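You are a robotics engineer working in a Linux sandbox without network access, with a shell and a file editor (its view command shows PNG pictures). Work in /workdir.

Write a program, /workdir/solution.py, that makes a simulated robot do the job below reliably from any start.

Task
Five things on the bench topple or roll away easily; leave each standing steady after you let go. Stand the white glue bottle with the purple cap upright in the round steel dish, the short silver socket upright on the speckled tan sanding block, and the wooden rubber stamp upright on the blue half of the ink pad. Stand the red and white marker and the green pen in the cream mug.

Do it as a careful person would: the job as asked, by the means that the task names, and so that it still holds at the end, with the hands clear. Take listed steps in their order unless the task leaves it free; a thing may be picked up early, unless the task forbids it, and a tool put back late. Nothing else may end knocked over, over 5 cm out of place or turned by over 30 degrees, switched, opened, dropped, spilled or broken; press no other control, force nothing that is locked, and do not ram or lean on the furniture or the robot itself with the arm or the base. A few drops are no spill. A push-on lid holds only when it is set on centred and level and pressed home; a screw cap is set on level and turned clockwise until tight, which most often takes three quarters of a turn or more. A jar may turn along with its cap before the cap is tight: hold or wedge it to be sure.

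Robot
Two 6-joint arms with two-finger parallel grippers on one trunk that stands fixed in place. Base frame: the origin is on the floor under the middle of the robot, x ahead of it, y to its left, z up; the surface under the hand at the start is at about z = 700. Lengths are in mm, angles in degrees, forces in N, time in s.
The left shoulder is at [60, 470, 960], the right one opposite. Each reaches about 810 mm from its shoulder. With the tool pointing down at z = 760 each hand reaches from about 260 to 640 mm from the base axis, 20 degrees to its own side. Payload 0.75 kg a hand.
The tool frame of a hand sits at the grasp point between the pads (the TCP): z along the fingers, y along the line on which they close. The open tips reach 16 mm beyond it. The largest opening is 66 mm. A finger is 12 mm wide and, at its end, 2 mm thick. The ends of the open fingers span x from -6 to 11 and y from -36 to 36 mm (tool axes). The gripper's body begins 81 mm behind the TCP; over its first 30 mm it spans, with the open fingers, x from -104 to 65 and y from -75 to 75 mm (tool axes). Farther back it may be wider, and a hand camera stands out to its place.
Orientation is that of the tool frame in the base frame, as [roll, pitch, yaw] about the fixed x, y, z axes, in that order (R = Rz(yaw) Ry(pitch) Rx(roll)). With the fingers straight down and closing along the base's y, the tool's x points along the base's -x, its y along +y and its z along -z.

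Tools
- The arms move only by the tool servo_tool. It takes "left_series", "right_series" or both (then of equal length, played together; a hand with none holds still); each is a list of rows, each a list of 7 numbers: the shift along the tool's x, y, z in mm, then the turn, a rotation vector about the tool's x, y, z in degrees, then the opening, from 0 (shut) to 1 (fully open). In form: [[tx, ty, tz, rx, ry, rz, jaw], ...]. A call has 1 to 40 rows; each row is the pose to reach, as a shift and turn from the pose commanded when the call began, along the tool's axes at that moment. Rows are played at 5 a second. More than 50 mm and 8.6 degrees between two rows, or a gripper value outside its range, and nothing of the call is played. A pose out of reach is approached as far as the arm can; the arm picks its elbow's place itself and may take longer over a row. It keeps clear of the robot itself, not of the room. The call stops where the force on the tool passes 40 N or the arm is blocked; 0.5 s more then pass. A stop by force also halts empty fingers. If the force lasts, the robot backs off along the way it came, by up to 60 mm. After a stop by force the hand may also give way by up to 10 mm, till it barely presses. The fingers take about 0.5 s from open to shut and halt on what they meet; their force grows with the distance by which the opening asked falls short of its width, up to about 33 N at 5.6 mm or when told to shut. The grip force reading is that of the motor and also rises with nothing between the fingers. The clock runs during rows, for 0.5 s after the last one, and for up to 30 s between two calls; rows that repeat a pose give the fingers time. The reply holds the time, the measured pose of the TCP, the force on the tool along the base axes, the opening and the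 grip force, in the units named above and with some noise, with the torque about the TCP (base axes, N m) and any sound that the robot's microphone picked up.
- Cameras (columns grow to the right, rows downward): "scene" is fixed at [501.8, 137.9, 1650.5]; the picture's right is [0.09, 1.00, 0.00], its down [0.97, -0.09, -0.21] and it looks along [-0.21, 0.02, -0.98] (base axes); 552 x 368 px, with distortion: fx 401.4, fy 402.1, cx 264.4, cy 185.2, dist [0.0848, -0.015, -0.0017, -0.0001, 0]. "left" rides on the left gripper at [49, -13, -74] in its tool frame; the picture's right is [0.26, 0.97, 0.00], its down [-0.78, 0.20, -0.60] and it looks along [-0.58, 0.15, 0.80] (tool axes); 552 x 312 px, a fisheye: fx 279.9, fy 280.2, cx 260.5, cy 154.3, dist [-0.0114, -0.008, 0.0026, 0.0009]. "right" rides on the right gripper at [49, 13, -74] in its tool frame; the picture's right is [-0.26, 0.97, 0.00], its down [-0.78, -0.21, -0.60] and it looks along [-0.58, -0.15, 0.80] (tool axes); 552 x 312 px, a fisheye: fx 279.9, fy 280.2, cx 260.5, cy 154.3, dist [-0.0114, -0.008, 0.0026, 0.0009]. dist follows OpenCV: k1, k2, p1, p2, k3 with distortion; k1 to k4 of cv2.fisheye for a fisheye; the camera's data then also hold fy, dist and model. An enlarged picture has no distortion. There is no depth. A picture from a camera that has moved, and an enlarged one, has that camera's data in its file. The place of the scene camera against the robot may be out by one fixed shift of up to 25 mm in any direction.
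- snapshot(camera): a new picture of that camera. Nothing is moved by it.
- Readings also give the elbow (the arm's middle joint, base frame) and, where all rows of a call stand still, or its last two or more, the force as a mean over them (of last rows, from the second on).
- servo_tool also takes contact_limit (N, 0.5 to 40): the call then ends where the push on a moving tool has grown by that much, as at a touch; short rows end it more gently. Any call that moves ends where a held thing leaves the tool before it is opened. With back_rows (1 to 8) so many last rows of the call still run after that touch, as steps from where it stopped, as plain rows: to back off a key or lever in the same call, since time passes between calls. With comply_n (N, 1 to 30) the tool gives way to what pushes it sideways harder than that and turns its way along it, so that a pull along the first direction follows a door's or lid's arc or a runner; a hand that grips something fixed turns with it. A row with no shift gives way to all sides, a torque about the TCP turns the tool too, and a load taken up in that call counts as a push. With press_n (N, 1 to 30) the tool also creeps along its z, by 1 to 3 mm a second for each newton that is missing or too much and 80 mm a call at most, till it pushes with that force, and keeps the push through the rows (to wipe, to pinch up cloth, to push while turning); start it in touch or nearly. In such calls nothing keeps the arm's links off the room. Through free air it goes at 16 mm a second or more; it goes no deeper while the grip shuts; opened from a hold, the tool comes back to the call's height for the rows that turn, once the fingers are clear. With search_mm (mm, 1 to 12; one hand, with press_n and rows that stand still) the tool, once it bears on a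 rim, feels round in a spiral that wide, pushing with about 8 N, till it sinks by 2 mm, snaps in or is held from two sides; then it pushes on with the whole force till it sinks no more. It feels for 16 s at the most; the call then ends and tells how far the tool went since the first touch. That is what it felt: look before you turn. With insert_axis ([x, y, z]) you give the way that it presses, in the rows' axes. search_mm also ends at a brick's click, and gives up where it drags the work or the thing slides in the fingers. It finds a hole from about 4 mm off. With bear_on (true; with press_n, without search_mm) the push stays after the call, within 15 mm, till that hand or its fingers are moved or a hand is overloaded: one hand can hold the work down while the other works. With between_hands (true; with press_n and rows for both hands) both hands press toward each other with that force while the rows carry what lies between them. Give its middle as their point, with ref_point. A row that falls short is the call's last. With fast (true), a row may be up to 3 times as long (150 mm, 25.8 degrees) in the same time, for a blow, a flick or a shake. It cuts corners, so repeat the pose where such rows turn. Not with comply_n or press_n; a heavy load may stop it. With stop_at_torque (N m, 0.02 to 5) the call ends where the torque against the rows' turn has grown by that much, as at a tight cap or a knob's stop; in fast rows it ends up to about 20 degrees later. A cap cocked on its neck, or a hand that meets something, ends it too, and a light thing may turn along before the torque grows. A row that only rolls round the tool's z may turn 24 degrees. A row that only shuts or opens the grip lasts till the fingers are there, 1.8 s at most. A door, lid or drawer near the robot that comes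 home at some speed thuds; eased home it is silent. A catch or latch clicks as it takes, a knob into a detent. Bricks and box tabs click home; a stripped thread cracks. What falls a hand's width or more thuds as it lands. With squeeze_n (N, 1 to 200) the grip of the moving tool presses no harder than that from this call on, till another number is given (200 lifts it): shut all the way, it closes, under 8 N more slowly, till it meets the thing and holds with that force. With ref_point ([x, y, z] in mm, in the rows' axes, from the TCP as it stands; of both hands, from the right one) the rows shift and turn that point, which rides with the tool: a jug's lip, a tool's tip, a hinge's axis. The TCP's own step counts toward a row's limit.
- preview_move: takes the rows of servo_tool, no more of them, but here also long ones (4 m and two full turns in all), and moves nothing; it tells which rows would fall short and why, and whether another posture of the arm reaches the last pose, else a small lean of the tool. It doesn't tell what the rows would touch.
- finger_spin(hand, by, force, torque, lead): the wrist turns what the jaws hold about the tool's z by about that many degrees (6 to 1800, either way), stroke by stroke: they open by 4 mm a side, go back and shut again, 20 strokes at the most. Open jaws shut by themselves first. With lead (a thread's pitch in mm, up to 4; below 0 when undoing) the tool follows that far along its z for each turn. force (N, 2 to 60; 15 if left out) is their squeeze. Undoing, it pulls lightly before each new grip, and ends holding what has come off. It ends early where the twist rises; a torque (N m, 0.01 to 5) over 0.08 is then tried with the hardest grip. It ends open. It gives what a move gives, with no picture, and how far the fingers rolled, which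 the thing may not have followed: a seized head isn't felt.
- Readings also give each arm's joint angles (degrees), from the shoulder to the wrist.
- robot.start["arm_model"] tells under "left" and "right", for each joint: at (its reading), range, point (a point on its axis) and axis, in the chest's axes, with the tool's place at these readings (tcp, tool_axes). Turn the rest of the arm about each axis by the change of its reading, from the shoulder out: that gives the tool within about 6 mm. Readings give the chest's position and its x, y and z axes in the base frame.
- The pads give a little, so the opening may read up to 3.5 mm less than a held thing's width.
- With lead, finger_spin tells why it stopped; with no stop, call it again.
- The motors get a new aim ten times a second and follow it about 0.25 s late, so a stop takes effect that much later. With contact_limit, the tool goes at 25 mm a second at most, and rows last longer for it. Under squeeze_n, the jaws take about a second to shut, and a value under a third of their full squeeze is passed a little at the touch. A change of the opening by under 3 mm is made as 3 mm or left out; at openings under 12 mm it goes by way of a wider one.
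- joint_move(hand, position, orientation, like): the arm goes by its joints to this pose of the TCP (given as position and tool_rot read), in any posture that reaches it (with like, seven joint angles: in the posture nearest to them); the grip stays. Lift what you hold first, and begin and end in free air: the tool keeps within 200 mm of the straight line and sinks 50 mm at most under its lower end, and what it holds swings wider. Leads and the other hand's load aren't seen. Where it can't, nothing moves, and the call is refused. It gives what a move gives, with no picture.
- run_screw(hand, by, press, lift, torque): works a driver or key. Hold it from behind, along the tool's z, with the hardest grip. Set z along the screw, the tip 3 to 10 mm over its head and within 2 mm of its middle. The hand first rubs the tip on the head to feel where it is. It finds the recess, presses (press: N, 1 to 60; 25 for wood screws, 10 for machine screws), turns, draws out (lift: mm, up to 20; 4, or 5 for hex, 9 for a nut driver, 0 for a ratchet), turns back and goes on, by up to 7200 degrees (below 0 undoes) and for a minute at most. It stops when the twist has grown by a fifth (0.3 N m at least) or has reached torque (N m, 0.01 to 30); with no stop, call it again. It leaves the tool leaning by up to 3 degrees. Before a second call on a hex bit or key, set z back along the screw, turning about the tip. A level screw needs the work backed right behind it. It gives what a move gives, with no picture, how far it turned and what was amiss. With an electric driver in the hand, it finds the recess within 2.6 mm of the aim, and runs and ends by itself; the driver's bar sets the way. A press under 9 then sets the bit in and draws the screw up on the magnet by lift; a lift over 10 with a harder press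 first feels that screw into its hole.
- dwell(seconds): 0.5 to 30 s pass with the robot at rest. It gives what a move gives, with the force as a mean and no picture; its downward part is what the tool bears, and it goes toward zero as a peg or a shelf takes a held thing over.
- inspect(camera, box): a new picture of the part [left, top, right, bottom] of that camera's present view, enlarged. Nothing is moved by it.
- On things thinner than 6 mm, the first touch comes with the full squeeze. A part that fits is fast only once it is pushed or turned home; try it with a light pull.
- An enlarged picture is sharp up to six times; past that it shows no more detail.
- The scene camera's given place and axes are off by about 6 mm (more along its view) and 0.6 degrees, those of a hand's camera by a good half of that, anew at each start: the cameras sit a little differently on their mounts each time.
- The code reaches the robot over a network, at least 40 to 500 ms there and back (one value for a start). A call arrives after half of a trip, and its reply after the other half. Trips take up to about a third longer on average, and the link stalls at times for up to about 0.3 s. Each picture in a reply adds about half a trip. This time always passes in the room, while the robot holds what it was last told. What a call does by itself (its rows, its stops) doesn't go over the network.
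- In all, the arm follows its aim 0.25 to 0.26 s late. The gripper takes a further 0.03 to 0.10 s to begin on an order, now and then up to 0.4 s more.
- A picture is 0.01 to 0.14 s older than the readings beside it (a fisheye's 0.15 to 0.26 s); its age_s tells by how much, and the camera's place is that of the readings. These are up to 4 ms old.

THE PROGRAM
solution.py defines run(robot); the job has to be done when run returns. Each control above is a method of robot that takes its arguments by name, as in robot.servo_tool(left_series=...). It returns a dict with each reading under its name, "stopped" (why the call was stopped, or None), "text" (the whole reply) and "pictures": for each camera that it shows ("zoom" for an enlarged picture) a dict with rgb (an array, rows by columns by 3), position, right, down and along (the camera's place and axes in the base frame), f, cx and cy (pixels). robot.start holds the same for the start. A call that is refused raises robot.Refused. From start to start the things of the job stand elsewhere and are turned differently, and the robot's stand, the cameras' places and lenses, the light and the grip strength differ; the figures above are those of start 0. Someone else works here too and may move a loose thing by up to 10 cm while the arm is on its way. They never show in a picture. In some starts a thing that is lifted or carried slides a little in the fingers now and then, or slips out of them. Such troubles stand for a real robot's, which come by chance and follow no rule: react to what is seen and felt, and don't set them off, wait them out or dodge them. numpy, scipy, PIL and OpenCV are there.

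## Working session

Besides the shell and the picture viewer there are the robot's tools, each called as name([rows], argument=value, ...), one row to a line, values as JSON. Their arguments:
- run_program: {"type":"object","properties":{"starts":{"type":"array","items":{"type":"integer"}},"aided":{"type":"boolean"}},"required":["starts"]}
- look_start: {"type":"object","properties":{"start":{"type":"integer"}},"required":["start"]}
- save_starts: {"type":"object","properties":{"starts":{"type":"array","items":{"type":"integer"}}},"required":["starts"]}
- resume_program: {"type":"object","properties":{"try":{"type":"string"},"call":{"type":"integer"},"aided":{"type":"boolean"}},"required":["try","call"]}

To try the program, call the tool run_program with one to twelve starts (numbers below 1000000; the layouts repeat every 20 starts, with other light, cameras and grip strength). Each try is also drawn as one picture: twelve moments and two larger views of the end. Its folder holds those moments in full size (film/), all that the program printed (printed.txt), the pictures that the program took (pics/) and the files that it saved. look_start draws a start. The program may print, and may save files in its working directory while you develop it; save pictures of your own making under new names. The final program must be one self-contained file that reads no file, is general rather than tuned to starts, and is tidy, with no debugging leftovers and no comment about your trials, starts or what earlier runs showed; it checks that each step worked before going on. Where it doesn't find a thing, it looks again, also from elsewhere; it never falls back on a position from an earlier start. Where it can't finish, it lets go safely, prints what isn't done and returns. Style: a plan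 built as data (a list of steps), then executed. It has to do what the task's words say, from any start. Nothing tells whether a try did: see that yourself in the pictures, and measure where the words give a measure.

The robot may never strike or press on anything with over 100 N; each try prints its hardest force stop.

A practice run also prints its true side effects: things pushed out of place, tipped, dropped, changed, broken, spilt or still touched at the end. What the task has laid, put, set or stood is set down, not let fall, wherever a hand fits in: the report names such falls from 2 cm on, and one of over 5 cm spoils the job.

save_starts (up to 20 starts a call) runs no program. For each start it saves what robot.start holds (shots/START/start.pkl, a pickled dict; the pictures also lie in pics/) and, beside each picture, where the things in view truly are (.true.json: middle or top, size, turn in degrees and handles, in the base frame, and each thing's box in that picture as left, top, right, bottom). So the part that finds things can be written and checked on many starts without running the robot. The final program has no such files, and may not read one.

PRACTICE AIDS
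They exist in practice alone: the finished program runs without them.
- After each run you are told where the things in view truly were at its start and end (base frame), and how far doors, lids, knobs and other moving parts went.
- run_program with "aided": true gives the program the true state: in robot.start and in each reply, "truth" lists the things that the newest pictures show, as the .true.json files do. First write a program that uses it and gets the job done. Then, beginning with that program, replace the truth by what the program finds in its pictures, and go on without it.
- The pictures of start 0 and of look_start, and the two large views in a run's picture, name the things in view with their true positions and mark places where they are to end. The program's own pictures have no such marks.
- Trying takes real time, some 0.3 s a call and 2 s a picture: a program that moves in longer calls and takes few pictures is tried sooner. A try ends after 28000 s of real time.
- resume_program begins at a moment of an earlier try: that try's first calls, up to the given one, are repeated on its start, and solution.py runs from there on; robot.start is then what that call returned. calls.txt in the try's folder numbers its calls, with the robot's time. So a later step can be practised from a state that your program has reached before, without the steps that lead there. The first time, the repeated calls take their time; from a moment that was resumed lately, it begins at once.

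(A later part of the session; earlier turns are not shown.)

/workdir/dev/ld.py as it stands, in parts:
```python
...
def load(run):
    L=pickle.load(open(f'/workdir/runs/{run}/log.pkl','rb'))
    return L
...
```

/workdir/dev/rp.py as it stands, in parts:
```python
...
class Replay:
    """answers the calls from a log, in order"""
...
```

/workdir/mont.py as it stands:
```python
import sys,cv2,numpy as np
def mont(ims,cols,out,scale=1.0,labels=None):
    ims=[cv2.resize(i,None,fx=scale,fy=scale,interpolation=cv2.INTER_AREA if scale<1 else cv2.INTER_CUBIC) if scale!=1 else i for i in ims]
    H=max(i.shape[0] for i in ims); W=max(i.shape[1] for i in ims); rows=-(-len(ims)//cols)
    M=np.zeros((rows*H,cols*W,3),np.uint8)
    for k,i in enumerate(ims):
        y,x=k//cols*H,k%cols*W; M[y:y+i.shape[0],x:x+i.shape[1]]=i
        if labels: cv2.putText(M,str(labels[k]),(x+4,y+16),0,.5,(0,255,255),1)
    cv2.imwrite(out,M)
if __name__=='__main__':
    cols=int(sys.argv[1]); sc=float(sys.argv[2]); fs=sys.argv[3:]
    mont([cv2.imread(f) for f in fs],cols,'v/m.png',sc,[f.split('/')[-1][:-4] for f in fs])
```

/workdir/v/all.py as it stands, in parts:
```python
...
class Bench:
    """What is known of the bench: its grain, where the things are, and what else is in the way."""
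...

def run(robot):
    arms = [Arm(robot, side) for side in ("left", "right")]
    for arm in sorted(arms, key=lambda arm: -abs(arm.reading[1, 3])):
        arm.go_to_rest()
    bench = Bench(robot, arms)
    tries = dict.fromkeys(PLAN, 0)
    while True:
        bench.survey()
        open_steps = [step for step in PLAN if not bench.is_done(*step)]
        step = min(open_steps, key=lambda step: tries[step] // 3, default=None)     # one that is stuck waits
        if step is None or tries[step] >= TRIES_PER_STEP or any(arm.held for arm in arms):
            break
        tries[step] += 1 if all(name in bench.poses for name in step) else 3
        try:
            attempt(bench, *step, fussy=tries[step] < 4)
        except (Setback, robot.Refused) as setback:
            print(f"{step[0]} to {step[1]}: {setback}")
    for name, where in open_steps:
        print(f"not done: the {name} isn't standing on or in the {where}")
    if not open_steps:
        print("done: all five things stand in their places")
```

run_program(starts=[75,76,77,78,79,80,81,82,83,84], aided=false)

```text
start 75: the program ran to its end; ended at 741 s after 371 calls; force stops 0; side effects: none; picture: runs/026_start75/film.png
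truly, at the start (base frame, mm): glue bottle middle [279.0, -335.0, 787.0], turned 1.0 degrees; screw dish top [500.0, -240.0, 714.0], turned -90.0 degrees; 19 mm socket middle [388.0, -256.0, 714.0], turned -87.0 degrees; sanding block middle [550.0, -100.0, 715.0], turned -90.0 degrees; rubber stamp middle [547.0, 28.0, 739.0], turned 65.0 degrees; ink pad top [474.0, 175.0, 714.0], turned 118.0 degrees; marker pen middle [268.0, -150.0, 709.0], turned 138.0 degrees; mug middle [378.0, -7.0, 747.0], turned 105.0 degrees; pen middle [248.0, -3.0, 705.0], turned 54.0 degrees; spray bottle trigger middle [494.0, -466.0, 925.0], turned to -0.0 degrees (shut 0.0, open 20.0); spray bottle middle [530.0, -460.0, 835.0], turned 10.0 degrees; steel parts dish middle [500.0, -240.0, 721.0], turned -90.0 degrees; spare plate screw middle [494.0, -342.0, 704.0], turned -70.0 degrees; spare plate screw middle [478.0, -404.0, 704.0], turned 170.0 degrees; spare plate screw middle [524.0, -358.0, 704.0], turned 40.0 degrees; spare castor wheel middle [612.0, -395.0, 724.0], turned to -0.0 degrees (shut 0.0, open 360.0)
truly, at the end (base frame, mm): glue bottle middle [508.0, -237.0, 801.0], turned 6.0 degrees; screw dish top [500.0, -240.0, 714.0], turned -90.0 degrees; 19 mm socket middle [551.0, -99.0, 744.0], turned -15.0 degrees; sanding block middle [550.0, -100.0, 715.0], turned -90.0 degrees; rubber stamp middle [481.0, 174.0, 753.0], turned 116.0 degrees; ink pad top [474.0, 175.0, 714.0], turned 118.0 degrees; marker pen middle [372.0, -19.0, 769.0], turned -51.0 degrees; mug middle [378.0, -7.0, 747.0], turned 105.0 degrees; pen middle [385.0, -12.0, 766.0], turned -51.0 degrees
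truly, parts that move: spray bottle trigger turns from 0 (shut) to 20 (open) degrees: -0 at the start, -0 to -0 on the way, -0 at the end; spare castor wheel turns from 0 (shut) to 360 (open) degrees: -0 at the start, -0 to -0 on the way, -0 at the end; parts drawer slides from 0 (shut) to 330 (open) mm: 0 at the start, 0 to 0 on the way, 0 at the end; tool drawer slides from 0 (shut) to 330 (open) mm: 0 at the start, 0 to 0 on the way, 0 at the end
pen to mug: the pen isn't where it was
pen to mug: the pen slipped out of the fingers
done: all five things stand in their places
calls 371 time 738.8 real 1093

start 76: the program ran to its end; ended at 534 s after 281 calls; force stops 0; side effects: none; picture: runs/026_start76/film.png
truly, at the start (base frame, mm): glue bottle middle [323.0, -65.0, 787.0], turned 107.0 degrees; screw dish top [550.0, 10.0, 714.0], turned -90.0 degrees; 19 mm socket middle [399.0, 135.0, 714.0], turned -86.0 degrees; sanding block middle [600.0, 150.0, 715.0], turned -90.0 degrees; rubber stamp middle [607.0, 281.0, 739.0], turned -125.0 degrees; ink pad top [393.0, 367.0, 714.0], turned -126.0 degrees; marker pen middle [293.0, 58.0, 709.0], turned 69.0 degrees; mug middle [488.0, 170.0, 747.0], turned 0.0 degrees; pen middle [279.0, 319.0, 705.0], turned -84.0 degrees; steel parts dish middle [550.0, 10.0, 721.0], turned -90.0 degrees; spare plate screw middle [544.0, -92.0, 704.0], turned -70.0 degrees; spray bottle middle [580.0, -210.0, 835.0], turned 10.0 degrees; spare plate screw middle [528.0, -154.0, 704.0], turned 170.0 degrees; spare plate screw middle [574.0, -108.0, 704.0], turned 40.0 degrees; ink pad middle [422.0, 346.0, 708.0], turned -126.0 degrees; parts drawer middle [417.0, 80.0, 591.0], slid to 0.0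 (shut 0.0, open 330.0)
truly, at the end (base frame, mm): glue bottle middle [547.0, 11.0, 801.0], turned 142.0 degrees; 19 mm socket middle [600.0, 150.0, 744.0], turned -128.0 degrees; sanding block middle [600.0, 150.0, 715.0], turned -90.0 degrees; rubber stamp middle [392.0, 364.0, 753.0], turned -126.0 degrees; ink pad top [393.0, 367.0, 714.0], turned -126.0 degrees; marker pen middle [457.0, 158.0, 773.0], turned -125.0 degrees; mug middle [488.0, 170.0, 747.0], turned 0.0 degrees; pen middle [473.0, 157.0, 766.0], turned -117.0 degrees
truly, parts that move: parts drawer slides from 0 (shut) to 330 (open) mm: 0 at the start, 0 to 0 on the way, 0 at the end; spare castor wheel turns from 0 (shut) to 360 (open) degrees: -0 at the start, -0 to -0 on the way, -0 at the end; spray bottle trigger turns from 0 (shut) to 20 (open) degrees: -0 at the start, -0 to -0 on the way, -0 at the end; tool drawer slides from 0 (shut) to 330 (open) mm: 0 at the start, 0 to 0 on the way, 0 at the end
done: all five things stand in their places
calls 281 time 533.4 real 793

start 77: the program ran to its end; ended at 505 s after 236 calls; force stops 0; side effects: pen is still touched; picture: runs/026_start77/film.png
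truly, at the start (base frame, mm): glue bottle middle [231.0, -384.0, 787.0], turned -1.0 degrees; screw dish top [500.0, -340.0, 714.0], turned -90.0 degrees; 19 mm socket middle [489.0, -181.0, 714.0], turned -155.0 degrees; sanding block middle [550.0, -200.0, 715.0], turned -90.0 degrees; rubber stamp middle [569.0, -83.0, 739.0], turned -34.0 degrees; ink pad top [445.0, 57.0, 714.0], turned -15.0 degrees; marker pen middle [233.0, -278.0, 709.0], turned -60.0 degrees; mug middle [385.0, -159.0, 747.0], turned -17.0 degrees; pen middle [255.0, -37.0, 705.0], turned 111.0 degrees; spray bottle trigger middle [494.0, -566.0, 925.0], turned to -0.0 degrees (shut 0.0, open 20.0); ink pad middle [454.0, 92.0, 708.0], turned -15.0 degrees; steel parts dish middle [500.0, -340.0, 721.0], turned -90.0 degrees; spray bottle middle [530.0, -560.0, 835.0], turned 10.0 degrees; spare plate screw middle [478.0, -504.0, 704.0], turned 170.0 degrees; spare plate screw middle [524.0, -458.0, 704.0], turned 40.0 degrees
truly, at the end (base frame, mm): glue bottle middle [503.0, -338.0, 801.0], turned -132.0 degrees; screw dish top [500.0, -340.0, 714.0], turned -90.0 degrees; 19 mm socket middle [552.0, -201.0, 744.0], turned 57.0 degrees; sanding block middle [550.0, -200.0, 715.0], turned -90.0 degrees; rubber stamp middle [444.0, 56.0, 753.0], turned -14.0 degrees; ink pad top [445.0, 57.0, 714.0], turned -15.0 degrees; marker pen middle [354.0, -152.0, 771.0], turned -179.0 degrees; mug middle [385.0, -159.0, 747.0], turned -17.0 degrees; pen middle [47.0, -234.0, 1064.0], turned 91.0 degrees
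truly, parts that move: spray bottle trigger turns from 0 (shut) to 20 (open) degrees: -0 at the start, -0 to -0 on the way, -0 at the end; parts drawer slides from 0 (shut) to 330 (open) mm: 0 at the start, 0 to 0 on the way, 0 at the end; spare castor wheel turns from 0 (shut) to 360 (open) degrees: -0 at the start, -0 to -0 on the way, -0 at the end; tool drawer slides from 0 (shut) to 330 (open) mm: 0 at the start, 0 to 0 on the way, 0 at the end
setting it aside: no clear way for the arm
setting it aside: no clear way for the arm
setting it aside: no clear way for the arm
setting it aside: no clear way for the arm
setting it aside: no clear way for the arm
setting it aside: no clear way for the arm
setting it aside: no clear way for the arm
setting it aside: no clear way for the arm
setting it aside: no clear way for the arm
setting it aside: no clear way for the arm
setting it aside: no clear way for the arm
setting it aside: no clear way for the arm
setting it aside: no clear way for the arm
setting it aside: no clear way for the arm
setting it aside: no clear way for the arm
setting it aside: no clear way for the arm
setting it aside: no clear way for the arm
setting it aside: no clear way for the arm
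setting it aside: no clear way for the arm
setting it aside: no clear way for the arm
setting it aside: no clear way for the arm
setting it aside: no clear way for the arm
setting it aside: no clear way for the arm
setting it aside: no clear way for the arm
setting it aside: no clear way for the arm
setting it aside: no clear way for the arm
setting it aside: no clear way for the arm
setting it aside: no clear way for the arm
setting it aside: no clear way for the arm
setting it aside: no clear way for the arm
setting it aside: no clear way for the arm
setting it aside: no clear way for the arm
setting it aside: no clear way for the arm
setting it aside: no clear way for the arm
setting it aside: no clear way for the arm
setting it aside: no clear way for the arm
setting it aside: no clear way for the arm
setting it aside: no clear way for the arm
setting it aside: no clear way for the arm
setting it aside: no clear way for the arm
setting it aside: no clear way for the arm
setting it aside: no clear way for the arm
setting it aside: no clear way for the arm
setting it aside: no clear way for the arm
setting it aside: no clear way for the arm
setting it aside: no clear way for the arm
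setting it aside: no clear way for the arm
setting it aside: no clear way for the arm
setting it aside: no clear way for the arm
setting it aside: no clear way for the arm
setting it aside: no clear way for the arm
setting it aside: no clear way for the arm
setting it aside: no clear way for the arm
setting it aside: no clear way for the arm
pen to mug: no clear way for the arm
not done: the pen isn't standing on or in the mug
calls 236 time 503.8 real 816

start 78: the program ran to its end; ended at 497 s after 270 calls; force stops 0; side effects: none; picture: runs/026_start78/film.png
truly, at the start (base frame, mm): glue bottle middle [340.0, -342.0, 787.0], turned 131.0 degrees; screw dish top [500.0, -240.0, 714.0], turned -90.0 degrees; 19 mm socket middle [372.0, -168.0, 714.0], turned -9.0 degrees; sanding block middle [550.0, -100.0, 715.0], turned -90.0 degrees; rubber stamp middle [482.0, -18.0, 739.0], turned 74.0 degrees; ink pad top [287.0, 182.0, 714.0], turned -103.0 degrees; marker pen middle [245.0, -203.0, 709.0], turned -142.0 degrees; mug middle [375.0, -75.0, 747.0], turned 100.0 degrees; pen middle [267.0, -74.0, 705.0], turned -118.0 degrees; spray bottle trigger middle [494.0, -466.0, 925.0], turned to -0.0 degrees (shut 0.0, open 20.0); spray bottle middle [530.0, -460.0, 835.0], turned 10.0 degrees; ink pad middle [322.0, 174.0, 708.0], turned -103.0 degrees; spare plate screw middle [493.0, -342.0, 704.0], turned -70.0 degrees; spare plate screw middle [478.0, -404.0, 704.0], turned 170.0 degrees; steel parts dish middle [500.0, -240.0, 721.0], turned -90.0 degrees; spare plate screw middle [524.0, -358.0, 704.0], turned 40.0 degrees
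truly, at the end (base frame, mm): glue bottle middle [501.0, -237.0, 801.0], turned 135.0 degrees; screw dish top [500.0, -240.0, 714.0], turned -90.0 degrees; 19 mm socket middle [551.0, -100.0, 744.0], turned -88.0 degrees; sanding block middle [550.0, -100.0, 715.0], turned -90.0 degrees; rubber stamp middle [289.0, 180.0, 753.0], turned 69.0 degrees; ink pad top [287.0, 182.0, 714.0], turned -103.0 degrees; marker pen middle [377.0, -78.0, 770.0], turned -117.0 degrees; mug middle [375.0, -75.0, 747.0], turned 100.0 degrees; pen middle [394.0, -88.0, 767.0], turned 73.0 degrees
truly, parts that move: spray bottle trigger turns from 0 (shut) to 20 (open) degrees: -0 at the start, -0 to -0 on the way, -0 at the end; spare castor wheel turns from 0 (shut) to 360 (open) degrees: -0 at the start, -0 to -0 on the way, -0 at the end; parts drawer slides from 0 (shut) to 330 (open) mm: 0 at the start, 0 to 0 on the way, 0 at the end; tool drawer slides from 0 (shut) to 330 (open) mm: 0 at the start, 0 to 0 on the way, 0 at the end
done: all five things stand in their places
calls 270 time 495.9 real 819

start 79: the program ran to its end; ended at 910 s after 396 calls; force stops 0; side effects: socket tipped; picture: runs/026_start79/film.png
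truly, at the start (base frame, mm): glue bottle middle [288.0, -280.0, 787.0], turned -22.0 degrees; screw dish top [550.0, -190.0, 714.0], turned -90.0 degrees; 19 mm socket middle [399.0, -90.0, 714.0], turned -57.0 degrees; sanding block middle [546.0, -27.0, 715.0], turned -114.0 degrees; rubber stamp middle [578.0, 101.0, 739.0], turned -79.0 degrees; ink pad top [389.0, 215.0, 714.0], turned -58.0 degrees; marker pen middle [376.0, -162.0, 709.0], turned -4.0 degrees; mug middle [409.0, 67.0, 747.0], turned 123.0 degrees; pen middle [260.0, 102.0, 705.0], turned 85.0 degrees; ink pad middle [420.0, 234.0, 708.0], turned -58.0 degrees; spray bottle trigger middle [544.0, -416.0, 925.0], turned to -0.0 degrees (shut 0.0, open 20.0); steel parts dish middle [550.0, -190.0, 721.0], turned -90.0 degrees; spare plate screw middle [544.0, -292.0, 704.0], turned -70.0 degrees; spare plate screw middle [528.0, -354.0, 704.0], turned 170.0 degrees; spray bottle middle [580.0, -410.0, 835.0], turned 10.0 degrees; parts drawer middle [417.0, -120.0, 591.0], slid to 0.0 (shut 0.0, open 330.0)
truly, at the end (base frame, mm): glue bottle middle [556.0, -187.0, 801.0], turned -35.0 degrees; screw dish top [550.0, -190.0, 714.0], turned -90.0 degrees; 19 mm socket middle [350.0, -122.0, 711.0], turned 73.0 degrees; sanding block middle [546.0, -27.0, 715.0], turned -114.0 degrees; rubber stamp middle [390.0, 214.0, 753.0], turned 124.0 degrees; ink pad top [389.0, 215.0, 714.0], turned -58.0 degrees; marker pen middle [405.0, 53.0, 768.0], turned -51.0 degrees; mug middle [409.0, 67.0, 747.0], turned 123.0 degrees; pen middle [413.0, 68.0, 777.0], turned -140.0 degrees
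truly, parts that move: spray bottle trigger turns from 0 (shut) to 20 (open) degrees: -0 at the start, -0 to -0 on the way, -0 at the end; parts drawer slides from 0 (shut) to 330 (open) mm: 0 at the start, 0 to 0 on the way, 0 at the end; spare castor wheel turns from 0 (shut) to 360 (open) degrees: -0 at the start, -0 to -0 on the way, -0 at the end; tool drawer slides from 0 (shut) to 330 (open) mm: 0 at the start, 0 to 0 on the way, 0 at the end
socket to block: the socket slipped out of the fingers
socket to block: can't find the socket
socket to block: can't find the socket
socket to block: can't find the socket
not done: the socket isn't standing on or in the block
calls 396 time 908.3 real 1379

start 80: the program ran to its end; ended at 568 s after 286 calls; force stops 0; side effects: none; picture: runs/026_start80/film.png
truly, at the start (base frame, mm): glue bottle middle [369.0, -38.0, 787.0], turned -178.0 degrees; screw dish top [550.0, 10.0, 714.0], turned -90.0 degrees; 19 mm socket middle [386.0, 184.0, 714.0], turned 153.0 degrees; sanding block middle [600.0, 150.0, 715.0], turned -90.0 degrees; rubber stamp middle [604.0, 279.0, 739.0], turned -121.0 degrees; ink pad top [392.0, 383.0, 714.0], turned -120.0 degrees; marker pen middle [309.0, 90.0, 709.0], turned -107.0 degrees; mug middle [488.0, 170.0, 747.0], turned 0.0 degrees; pen middle [288.0, 251.0, 705.0], turned 99.0 degrees; ink pad middle [423.0, 365.0, 708.0], turned -120.0 degrees; steel parts dish middle [550.0, 10.0, 721.0], turned -90.0 degrees; spare plate screw middle [544.0, -92.0, 704.0], turned -70.0 degrees; spray bottle middle [580.0, -210.0, 835.0], turned 10.0 degrees; spare plate screw middle [528.0, -154.0, 704.0], turned 170.0 degrees; spare plate screw middle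 [574.0, -108.0, 704.0], turned 40.0 degrees; parts drawer middle [417.0, 80.0, 591.0], slid to 0.0 (shut 0.0, open 330.0)
truly, at the end (base frame, mm): glue bottle middle [550.0, 11.0, 801.0], turned 162.0 degrees; 19 mm socket middle [600.0, 150.0, 744.0], turned 107.0 degrees; sanding block middle [600.0, 150.0, 715.0], turned -90.0 degrees; rubber stamp middle [391.0, 383.0, 753.0], turned -119.0 degrees; ink pad top [392.0, 383.0, 714.0], turned -120.0 degrees; marker pen middle [461.0, 158.0, 771.0], turned 56.0 degrees; mug middle [488.0, 170.0, 747.0], turned 0.0 degrees; pen middle [476.0, 157.0, 767.0], turned 59.0 degrees
truly, parts that move: parts drawer slides from 0 (shut) to 330 (open) mm: 0 at the start, 0 to 0 on the way, 0 at the end; spare castor wheel turns from 0 (shut) to 360 (open) degrees: -0 at the start, -0 to -0 on the way, -0 at the end; spray bottle trigger turns from 0 (shut) to 20 (open) degrees: -0 at the start, -0 to -0 on the way, -0 at the end; tool drawer slides from 0 (shut) to 330 (open) mm: 0 at the start, 0 to 0 on the way, 0 at the end
done: all five things stand in their places
calls 286 time 565.6 real 856

start 81: the program ran to its end; ended at 541 s after 280 calls; force stops 0; side effects: none; picture: runs/026_start81/film.png
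truly, at the start (base frame, mm): glue bottle middle [311.0, -70.0, 787.0], turned -16.0 degrees; screw dish top [550.0, 10.0, 714.0], turned -90.0 degrees; 19 mm socket middle [425.0, 84.0, 714.0], turned 132.0 degrees; sanding block middle [600.0, 150.0, 715.0], turned -90.0 degrees; rubber stamp middle [574.0, 282.0, 739.0], turned 23.0 degrees; ink pad top [467.0, 419.0, 714.0], turned -86.0 degrees; marker pen middle [309.0, 42.0, 709.0], turned 82.0 degrees; mug middle [470.0, 191.0, 747.0], turned 168.0 degrees; pen middle [294.0, 270.0, 705.0], turned -72.0 degrees; spray bottle trigger middle [544.0, -216.0, 925.0], turned to -0.0 degrees (shut 0.0, open 20.0); spray bottle middle [580.0, -210.0, 835.0], turned 10.0 degrees; steel parts dish middle [550.0, 10.0, 721.0], turned -90.0 degrees; spare plate screw middle [544.0, -92.0, 704.0], turned -70.0 degrees; spare plate screw middle [528.0, -154.0, 704.0], turned 170.0 degrees; spare plate screw middle [574.0, -108.0, 704.0], turned 40.0 degrees; spare castor wheel middle [662.0, -145.0, 724.0], turned to -0.0 degrees (shut 0.0, open 360.0)
truly, at the end (base frame, mm): glue bottle middle [549.0, 9.0, 801.0], turned -20.0 degrees; 19 mm socket middle [598.0, 149.0, 744.0], turned 87.0 degrees; sanding block middle [600.0, 150.0, 715.0], turned -90.0 degrees; rubber stamp middle [474.0, 418.0, 753.0], turned 94.0 degrees; ink pad top [467.0, 419.0, 714.0], turned -86.0 degrees; marker pen middle [501.0, 200.0, 773.0], turned 42.0 degrees; mug middle [470.0, 191.0, 747.0], turned 169.0 degrees; pen middle [498.0, 184.0, 765.0], turned -156.0 degrees
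truly, parts that move: spray bottle trigger turns from 0 (shut) to 20 (open) degrees: -0 at the start, -0 to -0 on the way, -0 at the end; spare castor wheel turns from 0 (shut) to 360 (open) degrees: -0 at the start, -0 to -0 on the way, -0 at the end; parts drawer slides from 0 (shut) to 330 (open) mm: 0 at the start, 0 to 0 on the way, 0 at the end; tool drawer slides from 0 (shut) to 330 (open) mm: 0 at the start, 0 to 0 on the way, 0 at the end; worn castor wheel turns from 0 (shut) to 360 (open) degrees: -0 at the start, -0 to -0 on the way, -0 at the end
done: all five things stand in their places
calls 280 time 540.2 real 866

start 82: the program ran to its end; ended at 628 s after 270 calls; force stops 0; side effects: none; picture: runs/026_start82/film.png
truly, at the start (base frame, mm): glue bottle middle [355.0, -84.0, 787.0], turned -157.0 degrees; screw dish top [500.0, -40.0, 714.0], turned -90.0 degrees; 19 mm socket middle [321.0, 33.0, 714.0], turned 127.0 degrees; sanding block middle [550.0, 100.0, 715.0], turned -90.0 degrees; rubber stamp middle [572.0, 227.0, 739.0], turned 44.0 degrees; ink pad top [459.0, 226.0, 714.0], turned 23.0 degrees; marker pen middle [279.0, 131.0, 709.0], turned -158.0 degrees; mug middle [438.0, 120.0, 747.0], turned 0.0 degrees; pen middle [279.0, 308.0, 705.0], turned 5.0 degrees; ink pad middle [445.0, 259.0, 708.0], turned 23.0 degrees; steel parts dish middle [500.0, -40.0, 721.0], turned -90.0 degrees; spray bottle middle [530.0, -260.0, 835.0], turned 10.0 degrees; spare plate screw middle [494.0, -142.0, 704.0], turned -70.0 degrees; spare plate screw middle [478.0, -204.0, 704.0], turned 170.0 degrees; spare plate screw middle [524.0, -158.0, 704.0], turned 40.0 degrees; spare castor wheel middle [612.0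, -195.0, 724.0], turned to -0.0 degrees (shut 0.0, open 360.0)
truly, at the end (base frame, mm): glue bottle middle [502.0, -37.0, 801.0], turned -163.0 degrees; screw dish top [500.0, -40.0, 714.0], turned -90.0 degrees; 19 mm socket middle [551.0, 101.0, 744.0], turned 112.0 degrees; sanding block middle [550.0, 100.0, 715.0], turned -90.0 degrees; rubber stamp middle [458.0, 227.0, 753.0], turned 25.0 degrees; ink pad top [459.0, 226.0, 714.0], turned 23.0 degrees; marker pen middle [435.0, 127.0, 772.0], turned -149.0 degrees; mug middle [438.0, 120.0, 747.0], turned 0.0 degrees; pen middle [424.0, 134.0, 767.0], turned 27.0 degrees
truly, parts that move: spare castor wheel turns from 0 (shut) to 360 (open) degrees: -0 at the start, -0 to -0 on the way, -0 at the end; parts drawer slides from 0 (shut) to 330 (open) mm: 0 at the start, 0 to 0 on the way, 0 at the end; raised staple slides from 0 (shut) to 4 (open) mm: 0 at the start, 0 to 0 on the way, 0 at the end; tool drawer slides from 0 (shut) to 330 (open) mm: 0 at the start, 0 to 0 on the way, 0 at the end
done: all five things stand in their places
calls 270 time 621.0 real 900

start 83: the program ran to its end; ended at 577 s after 285 calls; force stops 0; side effects: none; picture: runs/026_start83/film.png
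truly, at the start (base frame, mm): glue bottle middle [362.0, -281.0, 787.0], turned -5.0 degrees; screw dish top [500.0, -240.0, 714.0], turned -90.0 degrees; 19 mm socket middle [390.0, -154.0, 714.0], turned -157.0 degrees; sanding block middle [550.0, -100.0, 715.0], turned -90.0 degrees; rubber stamp middle [484.0, 79.0, 739.0], turned -127.0 degrees; ink pad top [329.0, 167.0, 714.0], turned -89.0 degrees; marker pen middle [265.0, -130.0, 709.0], turned 2.0 degrees; mug middle [437.0, -67.0, 747.0], turned -162.0 degrees; pen middle [328.0, 55.0, 705.0], turned 10.0 degrees; ink pad middle [365.0, 168.0, 708.0], turned -89.0 degrees; spray bottle trigger middle [494.0, -466.0, 925.0], turned to -0.0 degrees (shut 0.0, open 20.0); steel parts dish middle [500.0, -240.0, 721.0], turned -90.0 degrees; spare plate screw middle [493.0, -342.0, 704.0], turned -70.0 degrees; spray bottle middle [530.0, -460.0, 835.0], turned 10.0 degrees; spare plate screw middle [478.0, -404.0, 704.0], turned 170.0 degrees; spare plate screw middle [524.0, -358.0, 704.0], turned 40.0 degrees
truly, at the end (base frame, mm): glue bottle middle [505.0, -238.0, 801.0], turned -15.0 degrees; screw dish top [500.0, -240.0, 714.0], turned -90.0 degrees; 19 mm socket middle [554.0, -112.0, 744.0], turned 142.0 degrees; sanding block middle [550.0, -100.0, 715.0], turned -90.0 degrees; rubber stamp middle [328.0, 167.0, 753.0], turned -86.0 degrees; ink pad top [329.0, 167.0, 714.0], turned -88.0 degrees; marker pen middle [471.0, -67.0, 773.0], turned -3.0 degrees; mug middle [437.0, -67.0, 747.0], turned -162.0 degrees; pen middle [461.0, -52.0, 766.0], turned -177.0 degrees
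truly, parts that move: spray bottle trigger turns from 0 (shut) to 20 (open) degrees: -0 at the start, -0 to -0 on the way, -0 at the end; spare castor wheel turns from 0 (shut) to 360 (open) degrees: -0 at the start, -0 to -0 on the way, -0 at the end; parts drawer slides from 0 (shut) to 330 (open) mm: 0 at the start, 0 to 0 on the way, 0 at the end; tool drawer slides from 0 (shut) to 330 (open) mm: 0 at the start, 0 to 0 on the way, 0 at the end
pen to mug: the pen isn't where it was
done: all five things stand in their places
calls 285 time 574.1 real 919

start 84: the program ran to its end; ended at 532 s after 268 calls; force stops 0; side effects: none; picture: runs/026_start84/film.png
truly, at the start (base frame, mm): glue bottle middle [253.0, -164.0, 787.0], turned -32.0 degrees; screw dish top [500.0, -40.0, 714.0], turned -90.0 degrees; 19 mm socket middle [324.0, 150.0, 714.0], turned 97.0 degrees; sanding block middle [550.0, 100.0, 715.0], turned -90.0 degrees; rubber stamp middle [583.0, 231.0, 739.0], turned -139.0 degrees; ink pad top [316.0, 350.0, 714.0], turned -88.0 degrees; marker pen middle [278.0, -34.0, 709.0], turned 98.0 degrees; mug middle [438.0, 120.0, 747.0], turned 0.0 degrees; pen middle [362.0, 224.0, 705.0], turned -16.0 degrees; spray bottle trigger middle [494.0, -266.0, 925.0], turned to -0.0 degrees (shut 0.0, open 20.0); steel parts dish middle [500.0, -40.0, 721.0], turned -90.0 degrees; spare plate screw middle [494.0, -142.0, 704.0], turned -70.0 degrees; spray bottle middle [530.0, -260.0, 835.0], turned 10.0 degrees; spare plate screw middle [478.0, -204.0, 704.0], turned 170.0 degrees; spare plate screw middle [524.0, -158.0, 704.0], turned 40.0 degrees; ink pad middle [352.0, 352.0, 708.0], turned -88.0 degrees
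truly, at the end (base frame, mm): glue bottle middle [508.0, -40.0, 801.0], turned -81.0 degrees; screw dish top [500.0, -40.0, 714.0], turned -90.0 degrees; 19 mm socket middle [552.0, 99.0, 744.0], turned 16.0 degrees; sanding block middle [551.0, 99.0, 715.0], turned -90.0 degrees; rubber stamp middle [315.0, 349.0, 753.0], turned -89.0 degrees; ink pad top [316.0, 350.0, 714.0], turned -88.0 degrees; marker pen middle [428.0, 132.0, 772.0], turned 31.0 degrees; mug middle [438.0, 120.0, 747.0], turned 0.0 degrees; pen middle [432.0, 117.0, 767.0], turned -141.0 degrees
truly, parts that move: spray bottle trigger turns from 0 (shut) to 20 (open) degrees: -0 at the start, -0 to -0 on the way, -0 at the end; parts drawer slides from 0 (shut) to 330 (open) mm: 0 at the start, 0 to 0 on the way, 0 at the end; spare castor wheel turns from 0 (shut) to 360 (open) degrees: -0 at the start, -0 to -0 on the way, -0 at the end; raised staple slides from 0 (shut) to 4 (open) mm: 0 at the start, 0 to 0 on the way, 0 at the end; tool drawer slides from 0 (shut) to 330 (open) mm: 0 at the start, 0 to 0 on the way, 0 at the end
done: all five things stand in their places
calls 268 time 531.1 real 832
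```

View /workdir/runs/026_start77/film.png

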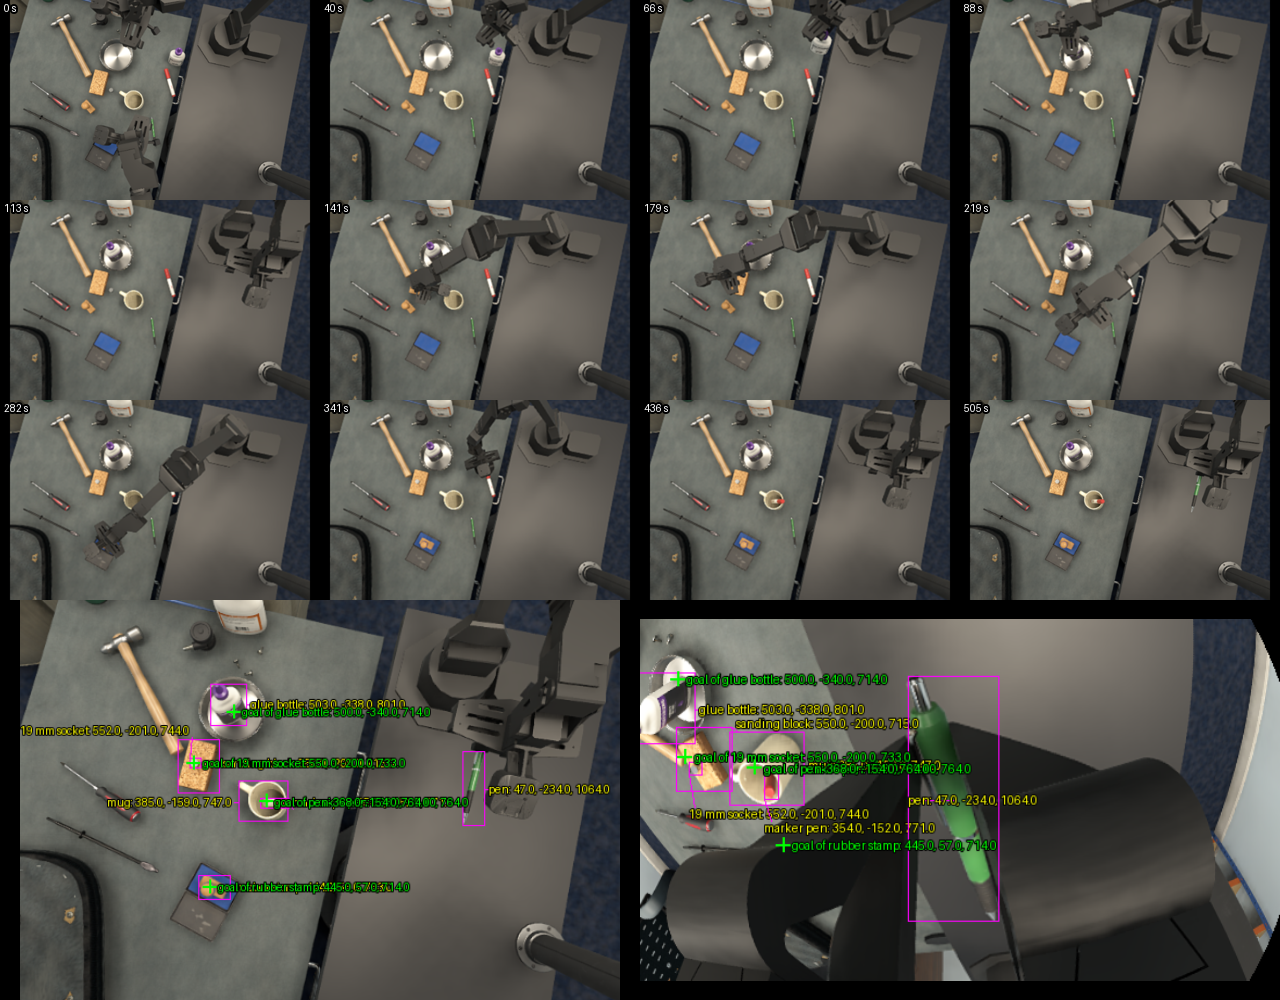

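```bash
cd /workdir; cp -r src v/src_026; grep -n "plan_move" runs/026_start77/trace.txt; awk -F'[][]' '$2>=196' runs/026_start77/trace.txt | cut -c1-220 | tail -70; cat dev/ld.py dev/rp.py; cat ts.sh t39.py t62.py
```

```text
2:[8] plan_move bottle->dish right cost 0.3 tilt 14>14 q [16 -8 146 13 52 -143] [18 20 103 -2 43 6]
59:[55] plan_move socket->block right cost 1.6 tilt 4>4 q [33 53 71 4 59 -152] [28 55 61 1 60 -7]
114:[105] plan_move stamp->pad right cost 1.6 tilt 34>34 q [38 54 68 -12 25 16] [55 54 64 -9 29 11]
168:[149] plan_move marker->mug right cost 1.8 tilt 31>-42 q [16 32 133 45 41 -146] [33 46 76 30 91 30]
227:[204] plan_move pen->mug right cost 4.9 tilt 8>-72 q [59 40 102 11 34 -64] [19 37 121 103 66 19]
[197] follow r p40 at [42 -280 1084] miss [0.2 -0.3 0.4] dq [-0.06 -0.19 0.04 0.00 -0.06 -0.36] h [1 -1 1 -1 -1 -1] gap 50.6 F [-1 7 5]
[204] spot marker 1.27 0.73 [345 -151 779] z0.92
[204] survey pad[433 61 707] block[544 -194 715] mug[362 -151 748] dish[497 -336 721] pen[245 -37 705] bottle[502 -333 802] socket[546 -194 744] stamp[433 61 752] marker[345 -151 779]
[204] plan_move pen->mug right cost 4.9 tilt 8>-72 q [59 40 102 11 34 -64] [19 37 121 103 66 19]
[205] set_fingers 30 -> 29.8
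[206] follow r p40 at [264 -87 836] miss [0.0 0.7 -0.0] dq [0.01 0.14 -0.23 0.09 0.18 0.31] h [-1 1 -1 1 -1 -1] gap 29.8 F [-7 -9 4]
[207] follow r p40 at [264 -88 807] miss [-0.4 0.3 0.4] dq [0.02 -0.10 0.10 0.18 -0.13 -0.42] h [-1 1 1 1 -1 -1] gap 29.8 F [2 3 5]
[208] believe True [-1.8 -0.8 0.6 0.3 0.3 0.0] sd [0.8 0.3 0.5] lens [-1.9 0.2 2.0]
[208] verdict pen hand True score 0.81 shown 1.00 d [0.0 -0.6 0.0]
[209] follow r p12 at [262 -83 765] miss [-1.4 0.1 -1.3] dq [0.14 0.19 -0.05 0.05 0.09 0.12] h [1 1 -1 1 -1 -1] gap 29.8 F [-7 -13 3]
[210] believe True [-0.3 -0.0 -0.4 0.1 -0.1 0.0] sd [0.7 0.3 0.4] lens [-1.9 0.2 2.0]
[210] verdict pen hand True score 0.80 shown 1.00 d [0.0 -0.3 0.0]
[211] verdict pad scene True score 0.88 shown 0.81 d [0.0 0.0 0.0]
[211] verdict block scene True score 0.41 shown 0.22 d [-0.6 -0.3 0.0]
[211] verdict dish scene None score 0.00 shown 0.00 d [0.0 0.0 0.0]
[211] verdict bottle scene None score 0.00 shown 0.00 d [0.0 0.0 0.0]
[211] verdict socket scene None score -0.00 shown 0.00 d [0.0 0.0 0.0]
[211] verdict stamp scene True score 0.91 shown 1.00 d [0.6 -0.3 0.0]
[212] follow r p12 at [261 -81 739] miss [-0.6 -0.7 -0.1] dq [0.02 0.00 -0.01 -0.04 0.26 0.04] h [1 1 -1 1 -1 -1] gap 29.8 F [-4 -8 6]
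[213] believe True [0.7 -0.1 0.2 0.0 0.1 0.1] sd [0.5 0.2 0.4] lens [-1.9 0.2 2.0]
[213] verdict pen hand True score 0.81 shown 1.00 d [-0.3 0.6 0.0]
[214] follow r p12 at [261 -78 724] miss [0.2 -0.7 0.2] dq [-0.09 -0.06 0.08 0.05 0.05 -0.20] h [1 1 -1 1 -1 -1] gap 29.8 F [-5 -10 6]
[215] believe True [-0.7 0.8 0.8 -0.2 -0.1 -0.2] sd [0.9 0.4 0.9] lens [-1.9 0.2 2.0]
[215] verdict pen hand True score 0.82 shown 1.00 d [-0.3 0.6 0.0]
[216] felt [0.4 -2.3 0.1] z 721.7
[219] felt [-0.0 -6.6 -1.0] z 717.3
[220] touch_down 0.2 after [1.2 -1.8 0.2]
[221] set_fingers 1 -> 10.8
[222] set_fingers 0.0 -> 10.8
[223] follow r p12 touch at [262 -78 732] miss [0.4 0.4 0.1] dq [-0.05 0.03 -0.08 0.12 0.01 -0.22] h [0 -1 1 -1 1 1] gap 10.8 F [7 11 -10]
[224] believe True [-0.2 -0.2 -0.2 0.1 -0.1 0.2] sd [1.0 0.4 0.4] lens [-1.9 0.2 2.0]
[225] verdict pad scene True score 0.89 shown 0.84 d [0.3 0.0 0.0]
[225] verdict block scene True score 0.41 shown 0.22 d [-1.2 -0.6 0.0]
[225] verdict dish scene None score 0.00 shown 0.00 d [0.0 0.0 0.0]
[225] verdict bottle scene None score 0.00 shown 0.00 d [0.0 0.0 0.0]
[225] verdict socket scene None score -0.00 shown 0.00 d [0.0 0.0 0.0]
[225] verdict stamp scene True score 0.91 shown 1.00 d [0.3 -0.3 0.0]
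[226] follow r p12 touch at [266 -85 791] miss [-0.1 0.1 0.4] dq [0.03 -0.08 0.07 -0.00 -0.08 0.01] h [-1 -1 1 -1 1 1] gap 10.8 F [7 12 -8]
[227] follow r p28 at [265 -85 849] miss [-0.8 -0.2 -2.0] dq [0.19 0.37 -0.22 -0.34 0.32 0.48] h [1 -1 -1 -1 1 1] gap 10.8 F [-0 -1 -9]
[229] follow r p28 at [40 -281 1085] miss [0.0 0.4 0.9] dq [-0.02 -0.24 -0.02 0.01 -0.24 -0.42] h [1 -1 1 -1 1 1] gap 10.8 F [1 10 6]
[236] spot pen 0.29 0.12 [344 -142 777] z-0.90
[236] survey pad[433 61 707] block[544 -194 715] mug[362 -151 748] dish[497 -335 721] bottle[502 -334 802] socket[546 -194 744] stamp[433 61 752] marker[345 -151 779]
import pickle,glob,time,sys,os,numpy as np,cv2
sys.path.insert(0,'/workdir')
from mont import mont
np.set_printoptions(suppress=True,linewidth=200,precision=2)
exec(compile(''.join(open(f).read() for f in sorted(glob.glob('/workdir/src/*.py'))),'/workdir/v/all.py','exec'),globals())
open('/workdir/v/all.py','w').write(''.join(open(f).read() for f in sorted(glob.glob('/workdir/src/*.py'))))
NAMES={'glue bottle':'bottle','19 mm socket':'socket','rubber stamp':'stamp','marker pen':'marker','pen':'pen','mug':'mug','ink pad':'pad','sanding block':'block','screw dish':'dish'}
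def truth(ts):
    D={}
    for t in ts:
        n=NAMES.get(t['name'])
        if not n or (n=='pad' and 'top' not in t): continue
        c=np.array(t.get('centre',t.get('top')),float); y=t['yaw']
        if n=='mug': c[:2]-=18.5*np.array([np.cos(np.radians(y)),np.sin(np.radians(y))])
        D[n]=(c,y,t.get('tilt',0))
    return D
def read_pose(o,h):
    T=shift(*o[h+'_position']); T[:3,:3]=Rotation.from_euler('xyz',o[h+'_tool_rot'],degrees=True).as_matrix(); return T
def draw(v,im,kind,pose,col=(0,255,255)):
    for c,pts in kind.parts:
        h=cv2.convexHull((v.project(carried(pose,pts))*16).clip(-1e5,1e5).astype(np.int32)); cv2.polylines(im,[h],True,col,1,cv2.LINE_AA,4)
    for r,z in kind.rings:
        cv2.polylines(im,[(v.project(carried(pose,circle(r,z,40)))*16).clip(-1e5,1e5).astype(np.int32)],True,(0,0,255),1,cv2.LINE_AA,4)
def cropview(v,c,half,n=300):
    u=v.project(c); k=n/(2*half*v.f/v.depth(c))
    return View(cv2.warpAffine(v.rgb,np.c_[k*np.eye(2),n/2-k*u],(n,n),flags=cv2.INTER_CUBIC),v.pose,v.f*k,(v.centre-u)*k+n/2)
def shot(v,kind,pose,n=300,half=None):
    cl=carried(pose,kind.cloud); c=(cl.min(0)+cl.max(0))/2; u=v.project(cl); half=half or np.ptp(u,axis=0).max()*0.62*v.depth(c)/v.f
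    w=cropview(v,v.pose[:3,3]+v.rays((u.min(0)+u.max(0))/2)*v.depth(c),half,n); im=w.rgb[:,:,::-1].copy(); draw(w,im,kind,pose); return im
def yaw_of(T): 
    a=T[:3,0] if T[2,2]>.9 else T[:3,2]
    return np.degrees(np.arctan2(a[1],a[0]))
def load(run):
    L=pickle.load(open(f'/workdir/runs/{run}/log.pkl','rb'))
    return L
def pic(L,n,cam='zoom'):
    p=dict(L[n][2]['pictures'][cam])
    if p['rgb'].ndim<3: p['rgb']=cv2.imdecode(p['rgb'],1)
    return p
def scene_at(L,n,eye=None):
    """stitched view of the run of scene inspects that ends at or before call n"""
    while not (L[n][0]=='inspect' and L[n][1]['camera']=='scene'): n-=1
    ns=[]
    while L[n][0]=='inspect' and L[n][1]['camera']=='scene' and len(ns)<9: ns.append(n); n-=1
    return stitched([pic(L,k) for k in ns],camera_pose(L[0][2]['pictures']['scene']) if eye is None else eye)
exec(open('/workdir/dev/ld.py').read())
class Replay:
    """answers the calls from a log, in order"""
    class Refused(Exception): pass
    def __init__(s,L): s.L=L; s.n=0; s.start=L[0][2]
    def __getattr__(s,name):
        def g(**k):
            s.n+=1; c,kk,o=s.L[s.n]; assert c==name,(s.n,c,name)
            return {**o,'pictures':{cam:pic(s.L,s.n,cam) for cam in o.get('pictures',{})}}
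        return g
def first_bench(run):
    R=Replay(load(run)); arms=[Arm(R,h) for h in('left','right')]
    for a in sorted(arms,key=lambda a:-abs(a.reading[1,3])): a.go_to_rest()
    B=Bench(R,arms); B.survey(); return B
#!/bin/sh
# ts.sh run from to : short trace
./tr.sh $1 $2 $3 400 | grep -v "scene None\|scene True\|believe True\|felt\|set_fingers" | sed 's/ dq \[[^]]*\]//; s/ h \[[^]]*\]//; s/ miss \[[^]]*\]//; s/ gap [0-9.]*//; s/ F \[.*//; s/survey .*/survey/; s/ shown / /; s/ score / /' | cut -c1-${4:-120} | tr '\n' ';'; echo
exec(open('dev/ld.py').read())
L=load(sys.argv[1]); name=sys.argv[2]; ims=[]
for n in map(int,sys.argv[3:]):
    p=pic(L,n); st=L[n][2].get('state')
    if st:
        v=view_of(p,st['pose']@st['lens']); pose=st['poses'].get(name)
    im=p['rgb'][:,:,::-1].copy()
    if st and pose is not None: draw(v,im,KINDS[name],pose)
    ims.append(cv2.resize(im,(630,420)))
    T=truth(L[n][2].get('truth',[])); print(n,T.get(name))
while len(ims)%2: ims.append(ims[0]*0)
cv2.imwrite('v/m.png',np.vstack([np.hstack(ims[i:i+2]) for i in range(0,len(ims),2)]))
exec(open('dev/ld.py').read())
run=sys.argv[1]; L=load(run); ims=[]; prev=None
for n in map(int,sys.argv[2:]):
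    s=L[n][2]['state']; v=view_of(pic(L,n),s['pose']@s['lens']); im=v.rgb[:,:,::-1].copy(); k=KINDS[s['held']]
    if prev is not None: draw(v,im,k,s['pose']@prev,(255,0,255))
    draw(v,im,k,s['pose']@s['hold']); prev=s['hold']
    ims.append(np.vstack([cv2.resize(im,(500,333)),cv2.resize(cv2.cvtColor((v.shade(k.parts[0][0])*255).astype(np.uint8),cv2.COLOR_GRAY2BGR),(500,333))]))
cv2.imwrite('v/m.png',np.hstack(ims))
```

```bash
cd /workdir && cat > t90.py <<'E'
exec(open('dev/ld.py').read())
import dev.rp
E
cat > t90.py <<'E'
exec(open('dev/rp.py').read())
run='026_start77'
L=load(run)
class Stop(BaseException): pass
R=Replay(L)
_route=route
S={}
def route(arm,obs,end):
    try: return _route(arm,obs,end)
    except Setback:
        S.update(arm=arm,obs=obs,end=end); raise Stop()
_B=Bench.__init__
def bi(s,*a): _B(s,*a); S['bench']=s
Bench.__init__=bi
import builtins
try: globals()['run']=None
except: pass
src=open('/workdir/v/all.py').read()
exec(src[src.index('def run(robot)'):])
t=time.time()
try: run(R)
except Stop: pass
print(R.n,time.time()-t)
b=S['bench']; b.robot=None
for a in b.arms: a.robot=None
pickle.dump(S,open('v/s77.pkl','wb'))
E
time python3 t90.py
```

```text
225 66.96677303314209
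real	1m8.054s
user	1m0.910s
sys	0m1.403s
```

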